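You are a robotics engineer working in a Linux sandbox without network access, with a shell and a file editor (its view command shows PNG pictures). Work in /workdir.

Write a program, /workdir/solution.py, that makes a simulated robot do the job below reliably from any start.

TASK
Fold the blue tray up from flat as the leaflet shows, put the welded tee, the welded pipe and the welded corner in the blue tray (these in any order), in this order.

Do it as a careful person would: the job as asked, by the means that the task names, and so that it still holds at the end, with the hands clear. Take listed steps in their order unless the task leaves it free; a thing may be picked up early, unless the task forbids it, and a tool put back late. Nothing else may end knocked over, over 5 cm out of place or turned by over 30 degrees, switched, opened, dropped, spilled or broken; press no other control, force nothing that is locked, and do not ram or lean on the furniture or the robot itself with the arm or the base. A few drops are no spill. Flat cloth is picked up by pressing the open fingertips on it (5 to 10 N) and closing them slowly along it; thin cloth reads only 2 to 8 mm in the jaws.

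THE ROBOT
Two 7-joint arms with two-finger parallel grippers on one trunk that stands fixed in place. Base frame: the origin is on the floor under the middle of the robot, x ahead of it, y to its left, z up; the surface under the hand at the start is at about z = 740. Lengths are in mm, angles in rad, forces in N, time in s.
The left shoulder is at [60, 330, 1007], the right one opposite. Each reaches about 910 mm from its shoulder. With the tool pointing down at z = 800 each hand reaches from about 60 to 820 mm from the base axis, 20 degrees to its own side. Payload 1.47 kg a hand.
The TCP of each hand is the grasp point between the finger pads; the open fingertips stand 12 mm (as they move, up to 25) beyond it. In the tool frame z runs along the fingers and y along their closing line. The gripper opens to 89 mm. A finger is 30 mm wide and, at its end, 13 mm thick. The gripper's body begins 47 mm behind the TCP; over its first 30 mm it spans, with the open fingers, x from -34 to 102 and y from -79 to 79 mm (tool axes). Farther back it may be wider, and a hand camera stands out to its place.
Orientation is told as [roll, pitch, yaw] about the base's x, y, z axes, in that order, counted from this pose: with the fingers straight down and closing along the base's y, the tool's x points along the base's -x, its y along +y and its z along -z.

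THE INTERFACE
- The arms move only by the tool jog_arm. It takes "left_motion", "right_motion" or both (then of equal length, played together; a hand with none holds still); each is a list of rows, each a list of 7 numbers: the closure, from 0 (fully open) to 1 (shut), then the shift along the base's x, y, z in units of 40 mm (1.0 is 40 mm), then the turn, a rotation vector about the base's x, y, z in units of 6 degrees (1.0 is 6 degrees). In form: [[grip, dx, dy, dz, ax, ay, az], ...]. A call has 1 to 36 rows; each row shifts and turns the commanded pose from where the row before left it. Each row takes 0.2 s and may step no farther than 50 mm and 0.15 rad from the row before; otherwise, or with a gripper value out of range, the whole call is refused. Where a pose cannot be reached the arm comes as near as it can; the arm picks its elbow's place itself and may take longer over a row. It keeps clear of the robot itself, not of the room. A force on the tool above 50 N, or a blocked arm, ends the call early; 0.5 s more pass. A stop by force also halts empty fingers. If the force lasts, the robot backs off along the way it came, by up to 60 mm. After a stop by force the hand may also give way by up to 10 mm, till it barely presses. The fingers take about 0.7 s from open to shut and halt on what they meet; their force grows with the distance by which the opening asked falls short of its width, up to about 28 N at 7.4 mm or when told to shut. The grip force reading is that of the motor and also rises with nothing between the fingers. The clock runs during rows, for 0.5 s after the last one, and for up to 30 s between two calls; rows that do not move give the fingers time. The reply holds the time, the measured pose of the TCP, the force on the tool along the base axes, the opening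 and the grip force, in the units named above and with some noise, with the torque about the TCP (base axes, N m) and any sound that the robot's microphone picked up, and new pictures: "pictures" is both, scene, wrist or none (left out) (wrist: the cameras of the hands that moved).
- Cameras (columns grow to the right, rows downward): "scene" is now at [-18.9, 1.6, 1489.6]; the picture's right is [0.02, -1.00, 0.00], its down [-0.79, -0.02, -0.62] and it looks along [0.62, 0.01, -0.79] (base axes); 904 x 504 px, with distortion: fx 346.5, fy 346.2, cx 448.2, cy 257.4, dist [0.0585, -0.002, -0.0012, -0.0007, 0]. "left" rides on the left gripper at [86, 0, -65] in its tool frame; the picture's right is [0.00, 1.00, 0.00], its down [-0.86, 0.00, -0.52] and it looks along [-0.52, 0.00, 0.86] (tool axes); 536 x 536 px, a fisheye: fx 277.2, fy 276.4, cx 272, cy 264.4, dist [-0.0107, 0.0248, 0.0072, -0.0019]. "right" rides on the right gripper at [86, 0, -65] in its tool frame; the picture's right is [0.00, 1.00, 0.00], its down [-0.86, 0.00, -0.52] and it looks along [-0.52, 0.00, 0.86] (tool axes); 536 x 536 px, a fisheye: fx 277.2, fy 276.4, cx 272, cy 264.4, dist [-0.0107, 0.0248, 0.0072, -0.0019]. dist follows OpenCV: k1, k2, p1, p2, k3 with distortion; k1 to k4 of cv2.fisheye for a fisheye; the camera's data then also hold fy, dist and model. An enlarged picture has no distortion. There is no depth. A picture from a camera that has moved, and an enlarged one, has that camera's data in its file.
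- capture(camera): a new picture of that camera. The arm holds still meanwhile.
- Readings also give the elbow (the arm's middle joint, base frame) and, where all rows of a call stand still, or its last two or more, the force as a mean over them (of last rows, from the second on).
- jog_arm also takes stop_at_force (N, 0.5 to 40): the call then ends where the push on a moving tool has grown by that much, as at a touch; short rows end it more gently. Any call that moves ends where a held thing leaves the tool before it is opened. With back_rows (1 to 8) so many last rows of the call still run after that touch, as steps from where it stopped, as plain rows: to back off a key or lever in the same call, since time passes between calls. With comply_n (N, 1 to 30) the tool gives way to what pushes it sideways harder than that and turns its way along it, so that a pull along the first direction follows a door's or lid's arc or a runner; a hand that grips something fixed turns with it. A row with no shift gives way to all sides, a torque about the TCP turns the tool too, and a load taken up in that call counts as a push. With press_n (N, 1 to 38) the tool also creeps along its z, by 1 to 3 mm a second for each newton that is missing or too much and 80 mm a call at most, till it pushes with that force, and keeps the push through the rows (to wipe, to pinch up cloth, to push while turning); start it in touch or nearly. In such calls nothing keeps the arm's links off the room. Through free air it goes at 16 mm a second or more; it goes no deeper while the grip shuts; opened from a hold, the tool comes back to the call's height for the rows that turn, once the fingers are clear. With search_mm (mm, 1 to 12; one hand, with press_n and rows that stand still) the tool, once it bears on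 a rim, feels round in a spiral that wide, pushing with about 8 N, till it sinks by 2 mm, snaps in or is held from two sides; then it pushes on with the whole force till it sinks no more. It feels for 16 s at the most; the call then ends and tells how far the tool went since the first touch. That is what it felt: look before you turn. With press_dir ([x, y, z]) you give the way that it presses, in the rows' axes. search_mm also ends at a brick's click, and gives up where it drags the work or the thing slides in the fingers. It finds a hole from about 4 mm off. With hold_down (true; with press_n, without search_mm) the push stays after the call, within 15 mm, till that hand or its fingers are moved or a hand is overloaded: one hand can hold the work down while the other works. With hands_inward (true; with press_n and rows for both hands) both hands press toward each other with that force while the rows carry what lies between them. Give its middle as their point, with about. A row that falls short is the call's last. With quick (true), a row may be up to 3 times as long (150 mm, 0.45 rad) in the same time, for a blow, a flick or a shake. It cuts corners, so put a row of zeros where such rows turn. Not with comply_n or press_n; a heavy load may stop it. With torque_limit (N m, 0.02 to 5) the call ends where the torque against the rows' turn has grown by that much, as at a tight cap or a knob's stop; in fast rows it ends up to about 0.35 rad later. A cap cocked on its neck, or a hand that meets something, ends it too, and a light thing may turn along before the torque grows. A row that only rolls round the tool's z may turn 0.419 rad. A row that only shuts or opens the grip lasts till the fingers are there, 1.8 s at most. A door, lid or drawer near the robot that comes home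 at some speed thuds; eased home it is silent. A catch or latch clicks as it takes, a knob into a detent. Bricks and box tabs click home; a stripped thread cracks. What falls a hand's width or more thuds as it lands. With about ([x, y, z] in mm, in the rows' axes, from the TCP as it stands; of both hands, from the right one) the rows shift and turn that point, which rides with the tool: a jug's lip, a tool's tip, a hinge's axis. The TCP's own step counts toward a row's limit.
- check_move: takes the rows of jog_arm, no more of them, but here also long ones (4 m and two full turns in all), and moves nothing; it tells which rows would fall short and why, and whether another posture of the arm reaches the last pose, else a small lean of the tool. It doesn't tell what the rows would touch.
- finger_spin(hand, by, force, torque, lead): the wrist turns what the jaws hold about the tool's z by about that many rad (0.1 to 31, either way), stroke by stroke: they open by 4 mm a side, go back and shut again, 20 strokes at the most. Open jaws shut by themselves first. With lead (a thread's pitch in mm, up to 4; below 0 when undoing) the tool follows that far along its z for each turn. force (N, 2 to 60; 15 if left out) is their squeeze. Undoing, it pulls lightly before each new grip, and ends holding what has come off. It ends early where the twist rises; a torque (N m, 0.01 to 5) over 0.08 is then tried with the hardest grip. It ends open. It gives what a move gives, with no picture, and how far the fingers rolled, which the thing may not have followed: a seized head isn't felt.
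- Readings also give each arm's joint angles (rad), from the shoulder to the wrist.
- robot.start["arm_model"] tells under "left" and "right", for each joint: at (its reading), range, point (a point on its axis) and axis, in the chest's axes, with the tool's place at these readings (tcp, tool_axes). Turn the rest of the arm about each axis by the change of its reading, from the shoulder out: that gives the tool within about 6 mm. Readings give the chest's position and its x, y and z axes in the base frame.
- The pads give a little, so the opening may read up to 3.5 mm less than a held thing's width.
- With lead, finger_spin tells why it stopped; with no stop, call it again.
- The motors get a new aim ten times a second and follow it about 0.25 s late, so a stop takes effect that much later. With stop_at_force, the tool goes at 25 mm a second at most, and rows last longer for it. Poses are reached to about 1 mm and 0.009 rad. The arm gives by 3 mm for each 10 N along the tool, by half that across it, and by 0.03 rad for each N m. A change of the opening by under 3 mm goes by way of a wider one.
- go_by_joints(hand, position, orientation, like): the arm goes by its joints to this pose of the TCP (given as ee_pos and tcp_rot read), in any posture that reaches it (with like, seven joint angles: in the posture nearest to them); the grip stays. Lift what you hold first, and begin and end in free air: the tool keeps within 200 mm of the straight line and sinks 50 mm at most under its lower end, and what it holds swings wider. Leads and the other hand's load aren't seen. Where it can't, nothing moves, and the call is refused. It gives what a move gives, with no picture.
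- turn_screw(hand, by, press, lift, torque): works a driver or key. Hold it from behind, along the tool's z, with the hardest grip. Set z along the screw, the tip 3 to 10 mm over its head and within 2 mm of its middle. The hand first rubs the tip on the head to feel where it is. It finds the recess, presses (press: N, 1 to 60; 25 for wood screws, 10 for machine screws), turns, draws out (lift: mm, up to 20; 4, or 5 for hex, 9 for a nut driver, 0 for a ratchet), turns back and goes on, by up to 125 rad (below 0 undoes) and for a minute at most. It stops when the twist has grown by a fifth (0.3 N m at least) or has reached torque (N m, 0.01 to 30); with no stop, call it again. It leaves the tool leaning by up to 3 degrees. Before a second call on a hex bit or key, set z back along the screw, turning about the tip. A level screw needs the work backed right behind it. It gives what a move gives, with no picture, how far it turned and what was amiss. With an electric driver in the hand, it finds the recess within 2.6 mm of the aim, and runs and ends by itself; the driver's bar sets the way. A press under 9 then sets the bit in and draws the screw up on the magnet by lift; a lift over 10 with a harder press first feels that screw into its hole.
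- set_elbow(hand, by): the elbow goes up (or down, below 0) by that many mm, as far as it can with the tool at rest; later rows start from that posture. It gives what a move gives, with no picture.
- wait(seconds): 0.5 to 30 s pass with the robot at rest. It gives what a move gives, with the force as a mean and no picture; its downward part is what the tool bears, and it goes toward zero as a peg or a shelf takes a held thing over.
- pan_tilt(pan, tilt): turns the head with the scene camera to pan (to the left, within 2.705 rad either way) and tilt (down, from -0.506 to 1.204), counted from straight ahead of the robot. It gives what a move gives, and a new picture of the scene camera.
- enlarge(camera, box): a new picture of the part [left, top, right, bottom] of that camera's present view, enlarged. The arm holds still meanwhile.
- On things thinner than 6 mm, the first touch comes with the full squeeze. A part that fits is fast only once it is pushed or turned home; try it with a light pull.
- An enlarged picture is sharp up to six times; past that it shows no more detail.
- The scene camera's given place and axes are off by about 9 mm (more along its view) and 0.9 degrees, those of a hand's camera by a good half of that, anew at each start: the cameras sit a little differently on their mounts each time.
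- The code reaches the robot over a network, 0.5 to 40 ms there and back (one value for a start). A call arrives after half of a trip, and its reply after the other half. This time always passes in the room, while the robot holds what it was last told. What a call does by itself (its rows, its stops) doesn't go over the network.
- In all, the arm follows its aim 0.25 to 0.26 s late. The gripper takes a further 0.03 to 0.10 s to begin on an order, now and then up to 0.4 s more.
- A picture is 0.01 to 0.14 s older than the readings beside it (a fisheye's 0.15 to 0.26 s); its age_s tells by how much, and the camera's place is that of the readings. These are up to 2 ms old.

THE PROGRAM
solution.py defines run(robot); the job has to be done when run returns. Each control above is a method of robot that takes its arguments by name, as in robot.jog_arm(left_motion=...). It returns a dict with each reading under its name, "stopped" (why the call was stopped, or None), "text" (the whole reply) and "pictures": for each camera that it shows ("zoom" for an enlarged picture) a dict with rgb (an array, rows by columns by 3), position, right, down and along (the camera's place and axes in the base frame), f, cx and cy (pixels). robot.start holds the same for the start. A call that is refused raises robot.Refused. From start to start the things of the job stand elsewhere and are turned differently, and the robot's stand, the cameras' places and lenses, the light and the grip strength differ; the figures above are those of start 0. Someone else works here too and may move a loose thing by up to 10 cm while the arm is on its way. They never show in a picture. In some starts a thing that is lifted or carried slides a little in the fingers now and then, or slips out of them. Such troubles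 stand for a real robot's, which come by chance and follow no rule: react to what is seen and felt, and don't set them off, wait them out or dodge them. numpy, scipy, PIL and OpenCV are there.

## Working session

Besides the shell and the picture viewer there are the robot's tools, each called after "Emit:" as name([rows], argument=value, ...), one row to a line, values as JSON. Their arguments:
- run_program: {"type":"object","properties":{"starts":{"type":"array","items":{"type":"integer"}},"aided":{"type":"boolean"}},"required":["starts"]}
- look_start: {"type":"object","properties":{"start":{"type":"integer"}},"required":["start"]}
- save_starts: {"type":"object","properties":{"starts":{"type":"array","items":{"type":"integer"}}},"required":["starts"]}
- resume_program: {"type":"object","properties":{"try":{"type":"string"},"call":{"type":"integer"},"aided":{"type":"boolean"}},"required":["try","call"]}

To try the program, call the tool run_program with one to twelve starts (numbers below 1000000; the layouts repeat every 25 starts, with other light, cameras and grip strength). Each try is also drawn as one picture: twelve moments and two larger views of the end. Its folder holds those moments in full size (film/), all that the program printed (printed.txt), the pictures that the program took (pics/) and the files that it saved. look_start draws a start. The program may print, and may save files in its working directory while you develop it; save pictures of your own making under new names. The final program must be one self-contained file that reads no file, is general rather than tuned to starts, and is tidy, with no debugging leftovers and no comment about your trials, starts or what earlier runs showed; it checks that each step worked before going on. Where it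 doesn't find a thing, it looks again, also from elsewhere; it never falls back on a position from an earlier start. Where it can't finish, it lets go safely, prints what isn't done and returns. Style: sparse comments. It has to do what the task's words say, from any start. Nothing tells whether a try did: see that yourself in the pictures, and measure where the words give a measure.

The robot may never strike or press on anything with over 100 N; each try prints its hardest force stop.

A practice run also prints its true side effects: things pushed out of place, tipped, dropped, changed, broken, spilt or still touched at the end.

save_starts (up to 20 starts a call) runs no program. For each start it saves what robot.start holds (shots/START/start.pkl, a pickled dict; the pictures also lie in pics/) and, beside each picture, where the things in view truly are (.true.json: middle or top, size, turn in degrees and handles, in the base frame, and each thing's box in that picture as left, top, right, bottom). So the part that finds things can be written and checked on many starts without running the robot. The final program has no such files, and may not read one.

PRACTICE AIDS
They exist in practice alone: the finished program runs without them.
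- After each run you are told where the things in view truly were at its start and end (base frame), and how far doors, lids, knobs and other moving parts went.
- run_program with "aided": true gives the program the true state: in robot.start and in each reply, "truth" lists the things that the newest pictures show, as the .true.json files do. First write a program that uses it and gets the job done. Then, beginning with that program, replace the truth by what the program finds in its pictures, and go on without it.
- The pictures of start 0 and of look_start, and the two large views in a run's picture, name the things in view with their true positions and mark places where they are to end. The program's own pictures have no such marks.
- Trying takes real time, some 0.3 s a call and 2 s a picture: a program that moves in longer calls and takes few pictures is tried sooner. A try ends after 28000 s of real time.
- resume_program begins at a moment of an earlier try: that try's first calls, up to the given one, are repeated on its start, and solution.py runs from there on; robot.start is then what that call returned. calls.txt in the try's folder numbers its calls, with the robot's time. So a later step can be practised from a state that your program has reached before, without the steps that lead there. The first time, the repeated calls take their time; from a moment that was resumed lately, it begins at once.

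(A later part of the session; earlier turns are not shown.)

```bash
cd /workdir/src; cat a_base.py; cat f_job.py; cat dev.sh; cat z_dbg.py
```

```text
"""Folds the blue tray from its flat blank and puts the three welded parts in it."""
import copy
import re
from collections import Counter
from functools import partial

import cv2
import numpy as np
from scipy.ndimage import map_coordinates
from scipy.optimize import least_squares
from scipy.spatial.transform import Rotation

HANDS = ('left', 'right')
OTHER = {'left': 'right', 'right': 'left'}
SIDE = {'left': 1, 'right': -1}
DOWN = np.diag([-1.0, 1.0, -1.0])
UP = np.array([0.0, 0.0, 1.0])
STILL = [(None, None, None)]
OPENING = 89.0
TABLE = 740.0
POSTURE = [-1.6, 0.6, 1.6, 2.1, -0.5, 1.2, -2.4]
HAND_BODY = [[(-8, 8), (-81, 81), (-100, -36)], [(-38, 38), (-50, 50), (-260, -47)], [(68, 104), (-16, 16), (-104, -60)],
             [(25, 70), (-6, 6), (-130, -90)], [(-67, -30), (-22, 22), (-145, -95)]]
JOINT_GIVE = np.array([0.5, 0.74, 1.66, 2.08, 5.5, 1.77, 0.0]) * 1e-6


class Trouble(Exception):
    """A step went wrong; the hands have to be freed before anything else is tried."""


class GiveUp(Exception):
    """The job cannot be finished."""


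def vec(*values):
    return np.array(values, float)


def sin(degrees):
    return np.sin(np.radians(degrees))


def cos(degrees):
    return np.cos(np.radians(degrees))


def turn(rotvec):
    return Rotation.from_rotvec(rotvec).as_matrix()


def rx(degrees):
    return turn([np.radians(degrees), 0, 0])


def ry(degrees):
    return turn([0, np.radians(degrees), 0])


def rz(degrees):
    return turn([0, 0, np.radians(degrees)])


def wrap(degrees, period=360):
    return (degrees + period / 2) % period - period / 2


def norm(v):
    return np.linalg.norm(v, axis=-1)


def closure(width):
    return float(np.clip(1 - width / OPENING, 0, 1))


def finger_length(grip):
    """How far the fingertips stand beyond the TCP."""
    return np.interp(grip, [0, 0.125, 0.25, 0.375, 0.5, 0.75, 1], [12.4, 16.3, 19.5, 22, 23.9, 25.3, 24.5])


def tip_at(point, rot, grip, finger=0):
    """The waypoint that puts one finger's inner tip edge (0: the middle between both) at a point."""
    return point - rot @ vec(0, finger * OPENING / 2 * (1 - grip), finger_length(grip)), rot, grip


def shoulder(hand):
    return vec(60, 330 * SIDE[hand], TABLE)


def nearer_hand(place):
    return 'left' if place[1] > 0 else 'right'


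def heading(way):
    return np.degrees(np.arctan2(way[1], way[0]))


def wrist_yaw(hand, place, line):
    """The yaw, within the wrist's range at that place, that makes the fingers close along a heading."""
    return wrap(line + 90 - (middle := heading(place - shoulder(hand)) + 100 * SIDE[hand]), 180) + middle


def clearance(pose, points):
    """How far a hand in that pose stays from the points, and all but its fingers from the table."""
    place, rot, grip = pose
    half = OPENING / 2 * (1 - grip)
    boxes = np.array([[(-15, 15), (-half - 13, half + 13), (-5, finger_length(grip))],
                      [(-12, 12), (-half - 30, half + 30), (-47, -5)], *HAND_BODY])
    local = ((points - place) @ rot)[:, None]
    gap = norm(np.maximum(np.maximum(boxes[..., 0] - local, local - boxes[..., 1]), 0)).min(initial=99)
    return min(gap, place[2] - TABLE + (boxes[2:] * rot[2][:, None]).min(axis=2).sum(axis=1).min())


class Arms:
    """Keeps the readings and the commanded poses, and turns waypoints (place, axes, closure) into rows."""

    def __init__(self, robot):
        self.robot = robot
        self.state = dict(robot.start)
        self.aim = {h: self.pose(h) for h in HANDS}
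        self.grip = {h: closure(self.width(h)) for h in HANDS}
        self.clicks = 0

    def call(self, control, **args):
        reply = getattr(self.robot, control)(**args)
        self.state.update(reply)
        self.clicks += sum(line.count('click') for line in reply['text'].split('\n') if line.startswith('heard'))
        return reply

    def pose(self, hand):
        rot = Rotation.from_euler('xyz', self.state[hand + '_tcp_rot']).as_matrix() @ DOWN
        return vec(*self.state[hand + '_ee_pos']), rot

    def force(self, hand):
        return vec(*self.state[hand + '_contact_force'])

    def width(self, hand):
        return self.state[hand + '_gripper_width']

    def joints(self, hand):
        """Point and axis of every joint, from the shoulder out, and the fingertip, in the chest's axes."""
        model = self.state['arm_model'][hand]
        rot, shift, joints = np.eye(3), np.zeros(3), []
        for point, axis, at, now in zip(model['point'], model['axis'], model['at'], self.state[hand + '_joint angles']):
            point, axis = rot @ point + shift, rot @ axis
            joints.append((point, axis))
            step = turn(axis * (now - at))
            rot, shift = step @ rot, step @ (shift - point) + point
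        along = rot @ model['tool_axes'][2]
        return joints, rot @ model['tcp'] + shift + 24 * along, along

    def give(self, hand, force):
        """How far the fingertip yields to a force on it."""
        joints, tip, along = self.joints(hand)
        jacobian = np.array([np.cross(axis, tip - point) for point, axis in joints]).T
        return (jacobian * JOINT_GIVE @ jacobian.T + 0.16 * np.outer(along, along) + 0.04 * np.eye(3)) @ force

    def rows(self, hand, way, step, swing):
        (place, rot), grip = self.aim[hand], self.grip[hand]
        rows = []
        for to_place, to_rot, to_grip in way:
            to_place = place if to_place is None else to_place
            to_rot = rot if to_rot is None else to_rot
            grip = grip if to_grip is None else to_grip
            shift, angle = to_place - place, Rotation.from_matrix(to_rot @ rot.T).as_rotvec()
            count = int(max(1, np.ceil(max(norm(shift) / step, norm(angle) / swing))))
            rows += [[float(v) for v in (grip, *shift / count / 40, *np.degrees(angle) / count / 6)]] * count
            place, rot = to_place, to_rot
        return rows, (place, rot), grip

    def both(self, ways, step=40, swing=0.14, carrying=False):
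        """Plays the hands' waypoints together. False if a carried thing left the fingers."""
        plans = {h: self.rows(h, way, step, swing) for h, way in ways.items()}
        count = max(len(rows) for rows, _, _ in plans.values())
        for hand, (rows, self.aim[hand], self.grip[hand]) in plans.items():
            rows += [[self.grip[hand], 0, 0, 0, 0, 0, 0]] * (count - len(rows))
        for first in range(0, count, 36):
            reply = self.call('jog_arm', **{h + '_motion': plan[0][first:first + 36] for h, plan in plans.items()})
            short = [float(mm) + 60 * float(rad) for mm, rad in re.findall(r'short by ([\d.]+) mm and ([\d.]+) rad', reply['text'])]
            stopped = reply['stopped'] or ('out of reach' if max(short, default=0) > 6 else None)
            if not stopped:
                continue
            self.aim.update({h: self.pose(h) for h in plans})
            if 'left the tool' not in stopped:
                raise Trouble(stopped)
            if carrying:
                return False
            return self.both({h: [(*plan[1], plan[2])] for h, plan in plans.items()}, step, swing)
        return True

    def move(self, hand, *way, **how):
        return self.both({hand: way}, **how)

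    def feel(self, hand, place, force):
        """Goes toward a place till something is touched. Returns how far short of it the hand stopped."""
        rows, self.aim[hand], _ = self.rows(hand, [(place, None, None)], 5, 1)
        reply = self.call('jog_arm', stop_at_force=force, **{hand + '_motion': rows})
        if reply['stopped']:
            self.aim[hand] = self.pose(hand)
        return norm(self.aim[hand][0] - place)

    def reaches(self, hand, *way):
        rows = self.rows(hand, way, 150, 0.5)[0]
        return 'every row is in reach' in self.robot.check_move(**{hand + '_motion': rows})['text']

    def settle(self, *hands):
        """In free air: takes the poses that the hands really have as the commanded ones."""
        self.both({h: STILL * 2 for h in hands})
        self.aim.update({h: self.pose(h) for h in hands})

    def unwind(self, hand, place, rot):
        """Goes to a pose in free air by the joints, into the arm's usual posture."""
        angles = Rotation.from_matrix(rot @ DOWN).as_euler('xyz')
        self.call('go_by_joints', hand=hand, position=place.tolist(), orientation=angles.tolist(), like=POSTURE)
        self.settle(hand)

    def rest(self, *hands):
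        """Puts hands out to the sides, where their cameras look at the middle of the table."""
        for hand in hands:
            side, here = SIDE[hand], self.pose(hand)[0]
            place = vec(440, 460 * side, 1000)
            if norm(here - place) < 5:
                continue
            if here[2] < 1000:
                try:
                    self.move(hand, (vec(*here[:2], max(here[2], 900)), None, None), (vec(480, 300 * side, 980), None, 0))
                except Trouble:
                    pass
            self.unwind(hand, place, rx(-40 * side) @ rz(15 * side) @ DOWN)

    def withdraw(self):
        """Opens the fingers a little and takes both hands straight up, whatever they were doing."""
        for hand in HANDS:
            for _ in range(4):
                place, rot = self.aim[hand] = self.pose(hand)
                if place[2] > TABLE + 125:
                    break
                try:
                    self.move(hand, (None, None, closure(self.width(hand) + 14)), *STILL * 2)
                    self.move(hand, (vec(*place[:2], TABLE + 140), None, None), step=15)
                except Trouble:
                    pass


# Half sizes of the rectangles round the blank that have to be free of parts while it is slid and while it is folded.
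SLIDING_ROOM = ((170, 205), (105, 320), (210, 110))
FOLDING_ROOM = ((175, 205), (100, 370), (210, 110))


class Job:
    def __init__(self, robot):
        self.arms = Arms(robot)
        self.eyes = Eyes(self.arms)
        self.tray = self.table = None
        self.parts, self.inside = [], []
        self.locked = set()

    def look(self):
        self.arms.rest(*HANDS)
        self.tray = self.eyes.measure(self.tray)

    def survey(self):
        """Finds the table, the leaflet and the parts that are not in the tray."""
        self.look()
        self.table = Table(self.eyes.wide())
        missing = [name for name in PRISMS if all(name != part.name for part in self.inside)]
        self.parts = self.eyes.find_parts(self.table, self.things(), missing)

    def things(self, *parts):
        return [self.tray, *parts] + ([self.table.leaflet] if self.table.leaflet else [])

    def attempt(self, step, *args):
        """Runs a step. If it goes wrong, the fingers let go and the hands rise."""
        try:
            step(*args)
            return True
        except Trouble as trouble:
            print(f'{step.__name__}: {trouble}')
            self.arms.withdraw()
            return False

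    def stations(self):
        """The poses through which the blank slides to where both hands can work on it."""
        front = self.table.front(40)
        x = front + 170 if front < 345 else min(front + 110, max(500, front + 85))
        goal, now = vec(max(x, 470), 40, 0), vec(*self.tray.centre[:2], self.tray.yaw)
        count = int(max(abs(now[2]) / 12, norm(goal[:2] - now[:2]) / 40)) + 1
        return np.linspace(now, goal, count + 1)

    def in_the_way(self, place, stations, margin=0):
        rooms = [(station, SLIDING_ROOM) for station in stations] + [(stations[-1], FOLDING_ROOM)]
        return any(np.all(np.abs(Thing(*station).local(place)[:2]) < vec(*half) + margin)
                   for station, halves in rooms for half in halves)

    def parking_place(self, hand, part, stations):
        """The nearest free place out of the blank's way, else one from where the other hand can take the part on."""
        others = cloud(self.things(*[p for p in self.parts if p.name != part.name]))
        places = [place for place in (vec(x, y, TABLE) for x in range(360, 720, 20) for y in range(-610, 611, 20))
                  if self.table.margin(place) > 55 and 330 < norm(place - shoulder(hand)) < 630
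                  and norm((others - place)[:, :2]).min() > 65]
        places = ([place for place in places if not self.in_the_way(place, stations, 15)]
                  or [place for place in places if place[1] * SIDE[hand] < -25])
        if not places:
            raise Trouble(f'no room to put the {part.name} aside')
        place = min(places, key=lambda place: norm(place - part.centre))
        swing = heading(place - shoulder(hand)) - heading(part.centre - shoulder(hand))
        return part.moved(*place[:2], part.yaw + swing)

    def shift_part(self, part, stations=None):
        """Puts a part in the tray, or aside if the blank has stations to pass or the part is too far off for that."""
        hand, others = nearer_hand(part.centre), [p for p in self.parts if p is not part]
        hover(self.arms, hand, part.centre, 130, self.things(*self.parts))
        views = [self.eyes.around(hand, [part.centre], 75, 0.8)]
        part = max(climb(part, views, (4, 2, 1, 0.5)), read_part([part.name], part.centre, views),
                   key=lambda p: likeness(p, views))
        if coverage(part, views) < 0.7:
            raise Trouble(f'the {part.name} is not where it was')
        grasp = plan_grasp(self.arms, hand, part, self.things(*others))
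        aside = stations is not None or grasp.lean
        if aside:
            goal = self.parking_place(hand, part, self.stations()[-1:] if stations is None else stations)
        else:
            goal = goal_in_tray(hand, grasp, self.tray, self.inside)
        pick(self.arms, hand, grasp)
        bring(self.arms, hand, grasp, goal, 0 if aside else CARD)
        if not aside:
            self.inside.append(goal)

    def place_blank(self):
        for _ in range(12):
            self.survey()
            stations = self.stations()
            blocking = [part for part in self.parts if self.in_the_way(part.centre, stations)]
            if blocking:
                self.attempt(self.shift_part, min(blocking, key=lambda part: part.centre[0]), stations)
            elif np.any(np.abs(stations[-1] - stations[0]) > (8, 20, 4)):
                self.attempt(carry, self.arms, self.tray, stations[1:])
                self.tray = self.tray.moved(*stations[-1])
            else:
                return
        raise GiveUp('the blank could not be slid to a place to fold it')

    def close_end(self, hand):
        arms, tray, end, other = self.arms, self.tray, SIDE[hand], OTHER[hand]
        (hold_end if -end in self.locked else brace_ears)(arms, tray, other)
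        clicks = arms.clicks
        pinched = (pinch_end if tray.bend['outer', end] > 80 else roll_end)(arms, tray, hand)
        let_go(arms, other)
        if pinched:
            press_home(arms, tray, hand)
        if arms.clicks > clicks:
            self.locked.add(end)
        leave_end(arms, hand)

    def next_fold(self, tried):
        """The step that the tray needs next, with its arguments, and the bends that it should leave."""
        bend, given = self.tray.bend, (self.arms, self.tray)
        self.locked = {end for end in self.locked if bend['outer', end] > 80}
        ends = [((self.close_end, hand), {(name, end): 90 for name in ('outer', 'strip', 'inner')}, end)
                for hand, end in SIDE.items() if end not in self.locked]
        for step, expected, end in ends:
            if bend['outer', end] > 25:
                return step, expected
        if not self.locked:
            if min(bend['wall', s] for s in SIGNS) < 6:
                return (prise_walls, *given, tried[prise_walls]), {('wall', s): 11 for s in SIGNS}
            for hand, side in SIDE.items():
                if bend['wall', side] < 65:
                    return (raise_wall, *given, hand), {('wall', side): 82}
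        for hand, end in SIDE.items():
            sides = [s for s in (-1, 1) if bend['ear', s, end] < (84 if tried[fold_ears] < 6 else 70)]
            if sides:
                return (fold_ears, *given, hand, sides), {('ear', s, end): 90 for s in sides}
        if not self.locked:
            if min(self.tray.flap(e) for e in SIGNS) < 7:
                return (prise_flaps, *given, tried[prise_flaps]), {('inner', e): 13 for e in SIGNS}
            if min(bend['wall', s] for s in SIGNS) < 79.5 and tried[tuck_walls] < 2:
                return (tuck_walls, *given, 'left', SIGNS), {('wall', s): 82 for s in SIGNS}
        return ends[0][:2] if ends else (None, None)

    def fold(self):
        tried = Counter()
        while True:
            step, expected = self.next_fold(tried)
            if not step:
                return
            tried[step[0]] += 1
            if tried[step[0]] > 8:
                raise GiveUp(f'{step[0].__name__} failed again and again')
            if self.attempt(*step):
                self.tray = self.tray.bent(expected)
            self.look()

    def check_inside(self):
        """Looks down into the tray and notes which parts lie there."""
        hover(self.arms, 'left', self.tray.at(40, 0, 0), 190, self.things())
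        view = self.eyes.around('left', self.tray.solids(), 10, 0.8)
        self.inside = read_contents(self.tray, view, self.inside)

    def fill(self):
        for _ in range(12):
            self.survey()
            if self.parts:
                if self.attempt(self.shift_part, min(self.parts, key=lambda part: part.centre[0])):
                    continue
            self.attempt(self.check_inside)
            if len(self.inside) == len(PRISMS):
                return
        raise GiveUp('not all parts were found and moved')

    def work(self):
        self.arms.rest(*HANDS)
        self.eyes.turn_head(0, 0.9)
        self.tray = self.eyes.calibrate(self.eyes.search(Tray(0, 0, 0)))
        self.place_blank()
        self.tray = self.eyes.calibrate(self.tray)
        self.fold()
        self.fill()


def run(robot):
    job = Job(robot)
    try:
        job.work()
    except (GiveUp, Trouble, robot.Refused) as reason:
        job.arms.withdraw()
        left = ['folding the tray'] * (len(job.locked) < 2)
        left += [f'the {name}' for name in PRISMS if all(name != part.name for part in job.inside)]
        print(f'Not done: {", ".join(left)} ({reason}).')
    job.arms.rest(*HANDS)
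#!/bin/bash
cd /workdir/src; ./mk.sh a_base.py b_tray.py c_see.py c_eyes.py d_fold.py d_free.py e_parts.py f_job.py z_dbg.py y_truth.py x_job.py x_jam.py x_run.py


import pickle as _pk, time as _time
np.set_printoptions(precision=1, suppress=True, linewidth=200)
TRUTH = {}
_LOG = open('log.txt', 'w', buffering=1); _print = print
def print(*a, **k): _print(*a, **k, file=_LOG)
RECORD = []
_init = Arms.__init__
def _init2(self, robot):
    _init(self, robot)
    if 'arm_model' not in self.state: self.state['arm_model'] = _ARM
    _note(robot.start)
Arms.__init__ = _init2
def _note(r):
    for t in r.get('truth', []) or []: TRUTH[t['name'].replace('blue tray ', '')] = t
_call = Arms.call
def _call2(self, control, **a):
    r = _call(self, control, **a); _note(r); self.n = getattr(self, 'n', 0) + 1
    if r.get('stopped') and 'as much as was asked' not in r['stopped']: print('   STOP', self.n, re.sub('the force on the tool |.the readings are.*|; the commanded.*|stopped ', '', r['stopped'])[:100])
    if 'left_ee_pos' in r:
        for l in r['text'].split('\n'):
            if l and not l.startswith(('left_', 'right_', 'clock', 'chest', 'head', 'left joints', 'right joints', 'stopped in', 'stops so far')): print('  >', self.n, l[:200])
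    return r
Arms.call = _call2
def record(tag, arms, pics):
    pics = {k: {**v, 'rgb': cv2.imencode('.png', v['rgb'])[1]} for k, v in pics.items()}
    _pk.dump(dict(tag=tag, n=arms.n, pics=pics, truth=dict(TRUTH), state={k: v for k, v in arms.state.items() if k not in ('pictures', 'truth')}), open('rec.pkl', 'ab'))
_BOXES=[((-29,29),(-50,50),(-100,-47)),((-38,38),(-50,50),(-215,-100)),((-8,8),(-81,81),(-100,-36)),((68,104),(-16,16),(-104,-60)),((25,70),(-6,6),(-130,-90)),((-67,-30),(-22,22),(-145,-95)),((-15,15),(-14,14),(-47,24.5))]
_B=np.array(_BOXES,float)
_P=np.vstack([np.array(np.meshgrid(*[np.linspace(a,b,max(2,int((b-a)/12)+1)) for a,b in bx])).reshape(3,-1).T for bx in _BOXES])
def _gap(a,b):
    X=((_P@a[1].T+a[0])-b[0])@b[1]
    d=np.maximum(np.maximum(_B[None,:,:,0]-X[:,None],X[:,None]-_B[None,:,:,1]),0)
    return np.linalg.norm(d,axis=2).min()
_both=Arms.both
def _both2(s,ways,step=40,swing=.14,**kw):
    p={h:list(s.aim[h]) for h in HANDS}; m={h:s.rows(h,w,step,swing)[0] for h,w in ways.items()}; worst=1e9
    for i in range(max(len(v) for v in m.values())):
        for h,v in m.items():
            if i<len(v): p[h]=[p[h][0]+40*np.array(v[i][1:4]),turn(np.radians(6*np.array(v[i][4:])))@p[h][1]]
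        if np.linalg.norm(p['left'][0]-p['right'][0])<330: worst=min(worst,_gap(p['left'],p['right']))
    if worst<12: print('   !! hand gap %.0f at'%worst,getattr(s,'n',0))
    if worst<3: raise RuntimeError('hands would meet')
    return _both(s,ways,step,swing,**kw)
Arms.both=_both2
_ARM={'left': {'at': [0.68644, -0.26372, -0.24016, 1.9998, -0.06301, 1.39853, -2.67629], 'range': [[-3.05433, 3.05433], [-2.02458, 2.05949], [-3.05433, 3.05433], [-0.05236, 3.15905], [-3.05433, 3.05433], [-1.65806, 3.10669], [-3.05433, 3.05433]], 'point': [[60.0, 330.0, 0.0], [60.0, 330.0, 0.0], [0.9, 378.4, 282.9], [46.9, 356.8, 296.2], [362.6, 204.0, 313.6], [362.6, 204.0, 313.6], [430.5, 169.9, 216.6]], 'axis': [[0.0, 0.0, -1.0], [0.6337, 0.7736, 0.0], [0.2016, -0.1651, -0.9654], [0.4379, 0.8969, -0.062], [-0.8806, 0.4418, 0.1715], [0.4484, 0.8938, 0.0], [0.0, -0.0001, 1.0]], 'slides': [False, False, False, False, False, False, False], 'tcp': [430.5, 169.9, 66.8], 'tool_axes': [[-1.0, -0.0004, 0.0], [-0.0004, 1.0, 0.0001], [0.0, 0.0001, -1.0]]}, 'right': {'at': [1.4872, -0.42883, -0.88855, 2.05792, -0.3365, 1.37427, -2.4281], 'range': [[-3.05433, 3.05433], [-2.02458, 2.05949], [-3.05433, 3.05433], [-0.05236, 3.15905], [-3.05433, 3.05433], [-1.65806, 3.10669], [-3.05433, 3.05433]], 'point': [[60.0, -330.0, 0.0], [60.0, -330.0, 0.0], [49.8, -451.4, 266.5], [92.9, -424.8, 280.2], [374.5, -215.1, 285.6], [374.5, -215.1, 285.6], [432.2, -165.4, 188.7]], 'axis': [[0.0, 0.0, 1.0], [-0.9965, 0.0835, 0.0], [-0.0347, -0.4144, 0.9094], [-0.5693, 0.7561, 0.3228], [0.7421, 0.6416, -0.194], [-0.6542, 0.7563, -0.0012], [0.0017, -0.0001, -1.0]], 'slides': [False, False, False, False, False, False, False], 'tcp': [432.4, -165.4, 38.9], 'tool_axes': [[-1.0, 0.0003, -0.0017], [0.0003, 1.0, -0.0001], [0.0017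, -0.0001, -1.0]]}}
```

```bash
cd /workdir/src; cat b_tray.py; cat c_eyes.py; cat x_jam.py; sed -n 1,110p d_fold.py
```

```text
# The blank, in its own axes: x across the tray, y along it. Sides (x) and ends (y) are told by their sign.
HALF_WIDTH, HALF_LENGTH, CARD = 66.5, 108.0, 3.0
WALL, OUTER, STRIP, INNER = 63.0, 63.5, 7.0, 60.5
EAR_HINGE = 105.0
WALL_EDGE = HALF_WIDTH + WALL
FLAP_EDGE = HALF_LENGTH + OUTER + STRIP + INNER
SIGNS = (1, -1)
CREASES = ([('wall', s) for s in SIGNS] + [('ear', s, e) for s in SIGNS for e in SIGNS]
           + [(name, e) for name in ('outer', 'strip', 'inner') for e in SIGNS])


class Thing:
    """Something that lies on the table at x and y, turned by yaw degrees."""

    def __init__(self, x, y, yaw):
        self.centre, self.yaw, self.rot = vec(x, y, TABLE), yaw, rz(yaw)

    def at(self, x, y, z):
        return self.centre + self.rot @ vec(x, y, z)

    def local(self, points):
        return (points - self.centre) @ self.rot

    def moved(self, x, y, yaw):
        other = copy.copy(self)
        Thing.__init__(other, x, y, yaw)
        return other

    def shifted(self, shift):
        return self.moved(*(vec(*self.centre[:2], self.yaw) + shift))


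class Tray(Thing):
    """The blank, with how far each crease is bent, in degrees."""
    colour, radius = 'blue', 150

    def __init__(self, x, y, yaw, bend=None):
        super().__init__(x, y, yaw)
        self.bend = bend or dict.fromkeys(CREASES, 0.0)

    def flap(self, end):
        """The slope of the inner wall: 0 when flat, 270 when it hangs down inside."""
        return sum(self.bend[name, end] for name in ('outer', 'strip', 'inner'))

    def hidden(self):
        """The creases that are rolled into an end wall; only then does it stay upright."""
        return [c for c in CREASES if c[0] in ('ear', 'strip', 'inner') and self.bend['outer', c[-1]] > 80]

    def bent(self, bend):
        return Tray(*self.centre[:2], self.yaw, {**self.bend, **bend})

    def panels(self):
        """Each panel's origin and its axes: along its crease, away from it, and out of its inner face."""
        x, y, z = self.rot.T

        def hinged(origin, along, out, normal, angle):
            c, s = cos(angle), sin(angle)
            return origin, np.array([along, out * c + normal * s, normal * c - out * s])

        middle = self.centre + z * CARD / 2
        frames = {('floor',): (middle, self.rot.T)}
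        for s in SIGNS:
            origin, axes = frames['wall', s] = hinged(middle + s * HALF_WIDTH * x, y, s * x, z, self.bend['wall', s])
            for e in SIGNS:
                frames['ear', s, e] = hinged(origin + e * EAR_HINGE * y, axes[1], e * y, axes[2], self.bend['ear', s, e])
            origin, axes = middle, np.array([x, s * y, z])
            for name, length in (('outer', HALF_LENGTH), ('strip', OUTER), ('inner', STRIP)):
                origin, axes = frames[name, s] = hinged(origin + length * axes[1], *axes, self.bend[name, s])
        return frames

    def solids(self):
        return [origin + OUTLINES[name[0]] @ axes[:2] for name, (origin, axes) in self.panels().items()]

    def covers(self, point):
        """Whether a point lies well within the flat blank."""
        x, y = np.abs(self.local(point)[:2])
        return (x < WALL_EDGE - 12 and y < 155) or (x < 52 and y < FLAP_EDGE - 12)

    def points(self):
        return np.vstack([origin + RIMS[name[0]][:, :2] @ axes[:2] for name, (origin, axes) in self.panels().items()])


def rim(corners, spacing=6):
    """Points along a polygon's sides, each with the way that its side runs."""
    corners = np.array(corners, float)
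    points = []
    for start, stop in zip(corners, np.roll(corners, -1, axis=0)):
        count = int(norm(stop - start) / spacing)
        points += [[*(start + (stop - start) * (i + 0.5) / count), *(stop - start) / norm(stop - start)]
                   for i in range(count)]
    return np.array(points)


def rectangle(x0, y0, x1, y1):
    return [(x0, y0), (x1, y0), (x1, y1), (x0, y1)]


OUTLINES = {'floor': rectangle(-HALF_WIDTH, -HALF_LENGTH, HALF_WIDTH, HALF_LENGTH),
            'wall': rectangle(-106.3, -1.5, 106.3, WALL),
            'ear': [(3.8, -1.5), (60.9, -1.5), (58.3, 37.5), (45, 62.2), (7.1, 62.2), (3.8, 58.1)],
            'outer': rectangle(-67.3, -1.5, 67.3, OUTER + 1.3),
            'strip': rectangle(-63.3, -1.5, 63.3, STRIP + 1.5),
            'inner': [(-63.3, 0), (63.3, 0), (60, INNER), (-60, INNER)]}
RIMS = {name: rim(corners) for name, corners in OUTLINES.items()}
RIMS['floor'] = np.vstack([rim(rectangle(35.5 * s - 14, 101.5 * e - 2.4, 35.5 * s + 14, 101.5 * e + 2.4)[::-1])
                           for s in SIGNS for e in SIGNS])


# Each part is a prism: its length, the convex pieces of its profile, and the rolls in which it can lie (None: on end).
PRISMS = {'tee': (56, [rectangle(-20, -18, 20, -12), rectangle(-3, -12, 3, 18)], (0, 119.5, None)),
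          'pipe': (40, [[(16.2 * cos(a), 16.2 * sin(a)) for a in range(0, 360, 20)]], (None, 0)),
          'corner': (36, [rectangle(-20, -20, 20, -14), rectangle(-20, -14, -14, 20)], (None, 0, 225))}
LEAVES = {'tee': [(0, 6, 0, 6)], 'corner': [(9, -17, 90, 6), (-17, 9, 0, 6)],
          'pipe': [(0, 0, yaw, 32) for yaw in range(0, 180, 30)]}


class Part(Thing):
    colour, radius = 'steel', 25

    def __init__(self, name, roll, x, y, yaw):
        super().__init__(x, y, yaw)
        self.name, self.roll = name, roll
        self.length, profile, rolls = PRISMS[name]
        self.usual = roll == rolls[0]
        lie = np.eye(3) if roll is None else rx(90) @ rz(roll)
        pieces = [np.array([(*corner, z) for corner in piece for z in (-self.length / 2, self.length / 2)]) @ lie.T
                  for piece in profile]
        low, high = np.vstack(pieces).min(axis=0), np.vstack(pieces).max(axis=0)
        self.pieces = [piece - ((low[0] + high[0]) / 2, 0, low[2]) for piece in pieces]
        self.height = high[2] - low[2]

    def solids(self):
        return [self.centre + piece @ self.rot.T for piece in self.pieces]

    def points(self):
        shares = np.linspace(0, 1, 5)[:, None, None, None]
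        return np.vstack([(shares * s + (1 - shares) * s[:, None]).reshape(-1, 3) for s in self.solids()])

    def grasps(self):
        """Where the fingertips may close on it: the point between them, the heading of their line, the width."""
        if self.roll is None:
            return [(self.at(x, y, self.height - 25), self.yaw + yaw, width) for x, y, yaw, width in LEAVES[self.name]]
        by_ends = self.at(0, 0, 4), self.yaw + 90, self.length
        if self.name == 'corner' and self.roll == 0:
            by_ends = self.at(-8, 0, 4), *by_ends[1:]
        if self.name == 'corner':
            return [by_ends]
        if self.name == 'pipe':
            return [(self.at(0, 0, 5), self.yaw, 32), by_ends]
        return [(self.at(0, 0, 13), self.yaw, 6), by_ends] if self.usual else [by_ends]


class Leaflet(Thing):
    """An easel, told by the middle of its foot. Its board leans back along its x."""
    HALF, DEPTH, SLOPE, LEAN = 210, 193, 297, 27

    def points(self):
        return np.array([self.at(up * sin(self.LEAN), y, up * cos(self.LEAN))
                         for up in np.linspace(0, self.SLOPE, 20) for y in np.linspace(-self.HALF, self.HALF, 29)])

    def solids(self):
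        base = [self.at(self.DEPTH, s * self.HALF, 0) for s in SIGNS]
        return [np.vstack([self.points()[[0, 28, -29, -1]], base])]


class Eyes:
    """Takes the pictures and keeps what is known of the cameras' errors."""

    def __init__(self, arms):
        self.arms = arms
        self.errors = {camera: np.zeros(6) for camera in CAMERAS}
        self.lenses = dict(arms.state['pictures'])
        self.mounts = {}
        for hand in HANDS:
            (place, rot), lens = arms.pose(hand), self.lenses[hand]
            self.mounts[hand] = (lens['position'] - place) @ rot, camera_axes(lens) @ rot

    def turn_head(self, pan, tilt):
        self.lenses.update(self.arms.call('pan_tilt', pan=pan, tilt=tilt)['pictures'])

    def zoom(self, camera, points, grain=2.0):
        """An enlarged view of the part of a camera's picture that holds these points."""
        lens = self.lenses[camera]
        place, axes = lens['position'], camera_axes(lens)
        if camera in HANDS:
            (origin, rot), (offset, axes) = self.arms.pose(camera), self.mounts[camera]
            place, axes = origin + rot @ offset, axes @ rot.T
        local = (points - place) @ axes.T
        off_axis = norm(local[:, :2]) + 1e-6
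        angle = np.minimum(np.arctan2(off_axis, local[:, 2]), 1.4)
        radius = lens['f'] * (angle if camera in HANDS else np.tan(angle))
        pixels = local[:, :2] * (radius / off_axis)[:, None] + (lens['cx'], lens['cy'])
        size = vec(*lens['rgb'].shape[1::-1])
        box = *np.clip(pixels.min(axis=0), 0, size - 40), *np.clip(pixels.max(axis=0), 40, size)
        picture = self.arms.call('enlarge', camera=camera, box=[int(v) for v in box])['pictures']['zoom']
        return View(camera, picture, self.errors[camera], points.mean(axis=0), grain)

    def around(self, camera, points, margin, grain=2.0):
        shifts = margin * np.vstack([np.eye(3), -np.eye(3)])
        return self.zoom(camera, np.vstack([np.vstack(points) + shift for shift in shifts]), grain)

    def wide(self, camera='scene'):
        return self.zoom(camera, np.array([(x, y, TABLE) for x in (310, 950) for y in (-620, 620)]))

    def search(self, tray):
        """Looks for the tray all over the table."""
        views = [self.wide()]
        tries = (tray.moved(x, y, yaw) for x in range(400, 800, 40) for y in range(-360, 361, 40) for yaw in range(-90, 90, 15))
        return climb(max(tries, key=lambda t: likeness(t, views)), views, (16, 8, 4, 2))

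    def measure(self, tray):
        """With both hands at rest: where the tray is and how it is bent, starting from what is expected."""
        for _ in range(4):
            views = [self.around(camera, tray.solids(), 35) for camera in CAMERAS]
            start, tray = tray, read_tray(tray, views)
            if coverage(tray, views) < 0.75:
                tray = self.search(start)
            elif norm(tray.centre - start.centre) < 25:
                return tray
        raise GiveUp('the tray is not to be seen')

    def calibrate(self, tray):
        """Looks at the flat blank from many sides and corrects the cameras so that their pictures agree."""
        views = [self.around(camera, tray.solids(), 25) for camera in CAMERAS]
        for hand in HANDS:
            side = SIDE[hand]
            middle = vec(min(tray.centre[0], 520), side * max(side * tray.centre[1], -40), TABLE + 210)
            for yaw in (10 * side, 110 * side):
                self.arms.move(hand, (middle - rz(yaw) @ vec(80, 0, 0) + (0, 60 * side, 0), rz(yaw) @ DOWN, 0), *STILL * 2)
                views.append(self.around(hand, tray.solids(), 25))
            self.arms.rest(hand)
        return fit_tray(tray, views, self.errors, (25, 16, 10, 6, 3, 1.5, 1.5))

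    def find_parts(self, table, known, names):
        """With both hands at rest: those of the named parts that lie on the table."""
        parts, names, checked = [], list(names), []
        for camera in CAMERAS:
            wide = self.wide(camera) if names else None
            while names and (places := [place for place in table.blobs(wide, known + parts)
                                        if all(norm(place - other) > 10 for other in checked)]):
                checked.append(place := places[0])
                views = [self.around(c, [place], 70, 0.8) for c in ('scene', nearer_hand(place))]
                part = read_part(names, place, views)
                if coverage(part, views) > 0.6 and all(norm(part.centre - p.centre) > 25 for p in parts):
                    parts.append(part)
                    names.remove(part.name)
        return parts

def rel(arms, tag='', cams=('scene',)):
    for c in cams: arms.call('capture', camera=c)
    t = true_tray(); L = TRUTH.pop('leaflet', None)
    print(arms.n, tag, 't=%.0f' % arms.state['clock'], *['%s %s %s' % (h[0], arms.pose(h)[0] - (0, 0, 740), arms.force(h)) for h in HANDS],
          '| T %d %d %d' % (*t.centre[:2], t.yaw), *[''.join(map(str, k)) + '=%.0f' % v for k, v in t.bend.items() if abs(v) > 3], (L['centre'], L['yaw']) if L else '')
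    return t
def topview(job, name, x0=950, x1=330, y0=420, y1=-420, k=1.2):
    v = job.eyes.zoom('scene', np.array([(x, y, TABLE) for x in (x0, x1) for y in (y0, y1)]))
    X, Y = np.meshgrid(np.arange(x0, x1, -k), np.arange(y0, y1, -k), indexing='ij')
    uv = v.project(np.stack([X, Y, X * 0 + 742], -1)).astype('f4')
    cv2.imwrite(name, cv2.remap(v.picture['rgb'], uv[..., 0], uv[..., 1], cv2.INTER_CUBIC)[..., ::-1])
def poker(hand, point, way, lean, force=0, lift=0, arms=None):
    """closed fingers; the leading bottom edge at point; way = horizontal push direction"""
    yaw = wrist_yaw(hand, point, heading(way) + 90)
    rot = turn(np.cross(UP, way) * -np.radians(lean)) @ rz(yaw) @ DOWN
    corner = vec(15 * np.sign(rot[:, 0] @ way), 0, 24.5)
    place = point - rot @ corner
    if arms: place = place - arms.give(hand, -way * force + UP * lift)
    return place, rot, 1
def clip(poly, axis, sign, bound):
    out = []
    for a, b in zip(poly, np.roll(poly, -1, axis=0)):
        da, db = sign * (a[axis] - bound), sign * (b[axis] - bound)
        if da >= 0: out.append(a)
        if da * db < 0: out.append(a + (b - a) * da / (da - db))
    return np.array(out).reshape(-1, 2)
def overlaps(t, l):
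    res = {}
    for n, s in zip(t.panels(), t.solids()):
        p = l.local(s)[:, :2]
        for axis, sign, bound in ((0, 1, 0), (1, 1, -l.HALF), (1, -1, l.HALF)): p = clip(p, axis, sign, bound) if len(p) else p
        if len(p): res[n] = p
    return res
def true_leaflet():
    t = TRUTH['leaflet']; yaw = wrap(t['yaw'] + 90, 180)
    return Leaflet(*(vec(*t['centre']) - rz(yaw) @ vec(94, 0, 0))[:2], yaw)
def rel(arms, tag='', cams=('scene',)):
    for c in cams: arms.call('capture', camera=c)
    t = true_tray(); l = true_leaflet() if 'leaflet' in TRUTH else None
    print(arms.n, tag, 't=%.0f' % arms.state['clock'], *['%s %s %s' % (h[0], arms.pose(h)[0] - (0, 0, 740), np.round(arms.force(h)).astype(int)) for h in HANDS],
          '| T %d %d %d' % (*t.centre[:2], t.yaw), *[''.join(map(str, k)) + '=%.0f' % v for k, v in t.bend.items() if abs(v) > 4],
          *(['L %d %d %d |' % (*l.centre[:2], l.yaw)] + ['%s:%.0f' % (''.join(map(str, n))[:1] + ''.join(map(str, n[1:])), p[:, 0].max()) for n, p in overlaps(t, l).items()] if l else []))
    return t, l


class Pair:
    """Both hands, shut, facing each other across the blank. The left one stands toward the yaw."""

    def __init__(self, arms, centre, yaw, mirrored):
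        self.arms, self.mirrored = arms, mirrored
        self.floor = dict.fromkeys(HANDS, 0.0)
        self.bias = {h: np.zeros(2) for h in HANDS}
        self.put(centre, yaw)

    def put(self, centre, yaw):
        self.centre = centre
        self.out = {h: rz(yaw) @ vec(SIDE[h], 0, 0) for h in HANDS}
        self.axes = {'left': rz(yaw) @ DOWN, 'right': rz(yaw - 180 * self.mirrored) @ DOWN}

    def corner(self, hand):
        return vec(-15 * np.sign(self.axes[hand][:, 0] @ self.out[hand]), 0, 24.5)

    def pose(self, hand, x, z, push=0, lift=0, lean=1, roll=0):
        """The fingertips' inner edge x out from the centre and z up, bearing the forces push and lift."""
        out = self.out[hand]
        rot = turn(-out * np.radians(roll)) @ turn(np.cross(UP, out) * np.radians(lean)) @ self.axes[hand]
        place = self.centre + out * x + UP * (z + self.floor[hand]) - rot @ self.corner(hand)
        return place - self.arms.give(hand, out * push + UP * lift), rot, 1

    def move(self, *way, **how):
        self.arms.both({h: [self.pose(h, *w) for w in way] for h in HANDS}, **how)

    def where(self, hand):
        place, rot = self.arms.pose(hand)
        offset = place + rot @ self.corner(hand) - self.centre
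        return offset @ self.out[hand], offset[2] - self.floor[hand]

    def squeeze(self):
        return np.mean([self.arms.force(h) @ self.out[h] for h in HANDS])

    def land(self, x):
        """Sets the fingertips on the table; one beyond its edge stays a little below it."""
        for hand in HANDS:
            self.arms.move(hand, self.pose(hand, x, 130))
        self.move((x, 25))
        self.arms.settle(*HANDS)
        self.move((x, 8), step=20)
        depth = dict.fromkeys(HANDS, -0.5)
        for _ in range(3):
            self.arms.both({h: [self.pose(h, x, depth[h], lift=3)] * 4 for h in HANDS}, step=5)
            free = [h for h in HANDS if self.arms.force(h)[2] < 2]
            if not free:
                break
            for hand in free:
                depth[hand] -= 2
        for hand in HANDS:
            self.floor[hand] += 0 if hand in free else self.where(hand)[1]

    def track(self, x, z, push, lift=0):
        """Moves both hands, then corrects their aims toward the squeeze and the height that were asked."""
        self.arms.both({h: [self.pose(h, x + self.bias[h][0], z + self.bias[h][1], push, lift)] * 3 for h in HANDS},
                       step=4)
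        off_middle = (self.where('left')[0] - self.where('right')[0]) / 2
        for hand in HANDS:
            self.bias[hand][0] += np.clip(0.42 * (self.squeeze() - push) - 0.7 * off_middle * SIDE[hand], -3, 3)
            if z > 0:
                self.bias[hand][1] += np.clip(0.7 * (z - self.where(hand)[1]), -2, 2)


def carry(arms, tray, stations):
    """Slides the flat blank through (x, y, yaw) stations, squeezed between two opposite edges."""
    across = abs(tray.yaw) > 35
    edge, push = (WALL_EDGE, 15) if across else (FLAP_EDGE, 9)
    first = (tray.yaw + (0 if across else 90)) % 180
    offset = vec(0, 40 * across, 0)
    pair = Pair(arms, tray.centre + rz(first) @ offset, first, True)
    pair.land(edge + 14)
    pair.move((edge + 2, 0, 0, 1.5), step=4)
    for _ in range(3):
        pair.track(edge, 0, push, 2)
    for x, y, yaw in stations:
        if pair.squeeze() < push / 4:
            break
        now = first + yaw - tray.yaw
        pair.put(vec(x, y, TABLE) + rz(now) @ offset, now)
        arms.both({h: [pair.pose(h, edge + pair.bias[h][0], 0, push, 2)] for h in HANDS}, step=6, swing=0.04)
        pair.track(edge, 0, push, 2)
    pair.move((edge + 10, 2), step=5)
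    pair.move((edge + 10, 130))


def prise(pair, hinge, first_push, stages):
    """Squeezes two opposite edges and lifts them by friction till their creases yield."""
    edge = hinge + WALL
    pair.land(edge + 12)
    pair.move((edge + 2, 0, 0, 1.5), step=4)
    pair.track(edge, 0, first_push, 1.5)
    pair.track(edge, 7, first_push)
    for angle, push, lift in stages:
        pair.track(hinge + WALL * cos(angle), WALL * sin(angle) - angle / 15, push, lift)
    x, z = hinge + WALL * cos(angle), WALL * sin(angle)
    pair.move((x - 1, z - 4), (edge + 8, z - 6), (edge + 14, z), step=6)
    pair.move((edge + 14, 130))


def prise_walls(arms, tray, attempt):
    more = 4 * attempt
    prise(Pair(arms, tray.centre, tray.yaw, False), HALF_WIDTH, 12,
          ((7, 25 + more, 0), (14, 25 + more, 1), (22, 23 + more, 4), (31, 18 + more, 5)))


def prise_flaps(arms, tray, attempt):
    more = 2 * attempt
```

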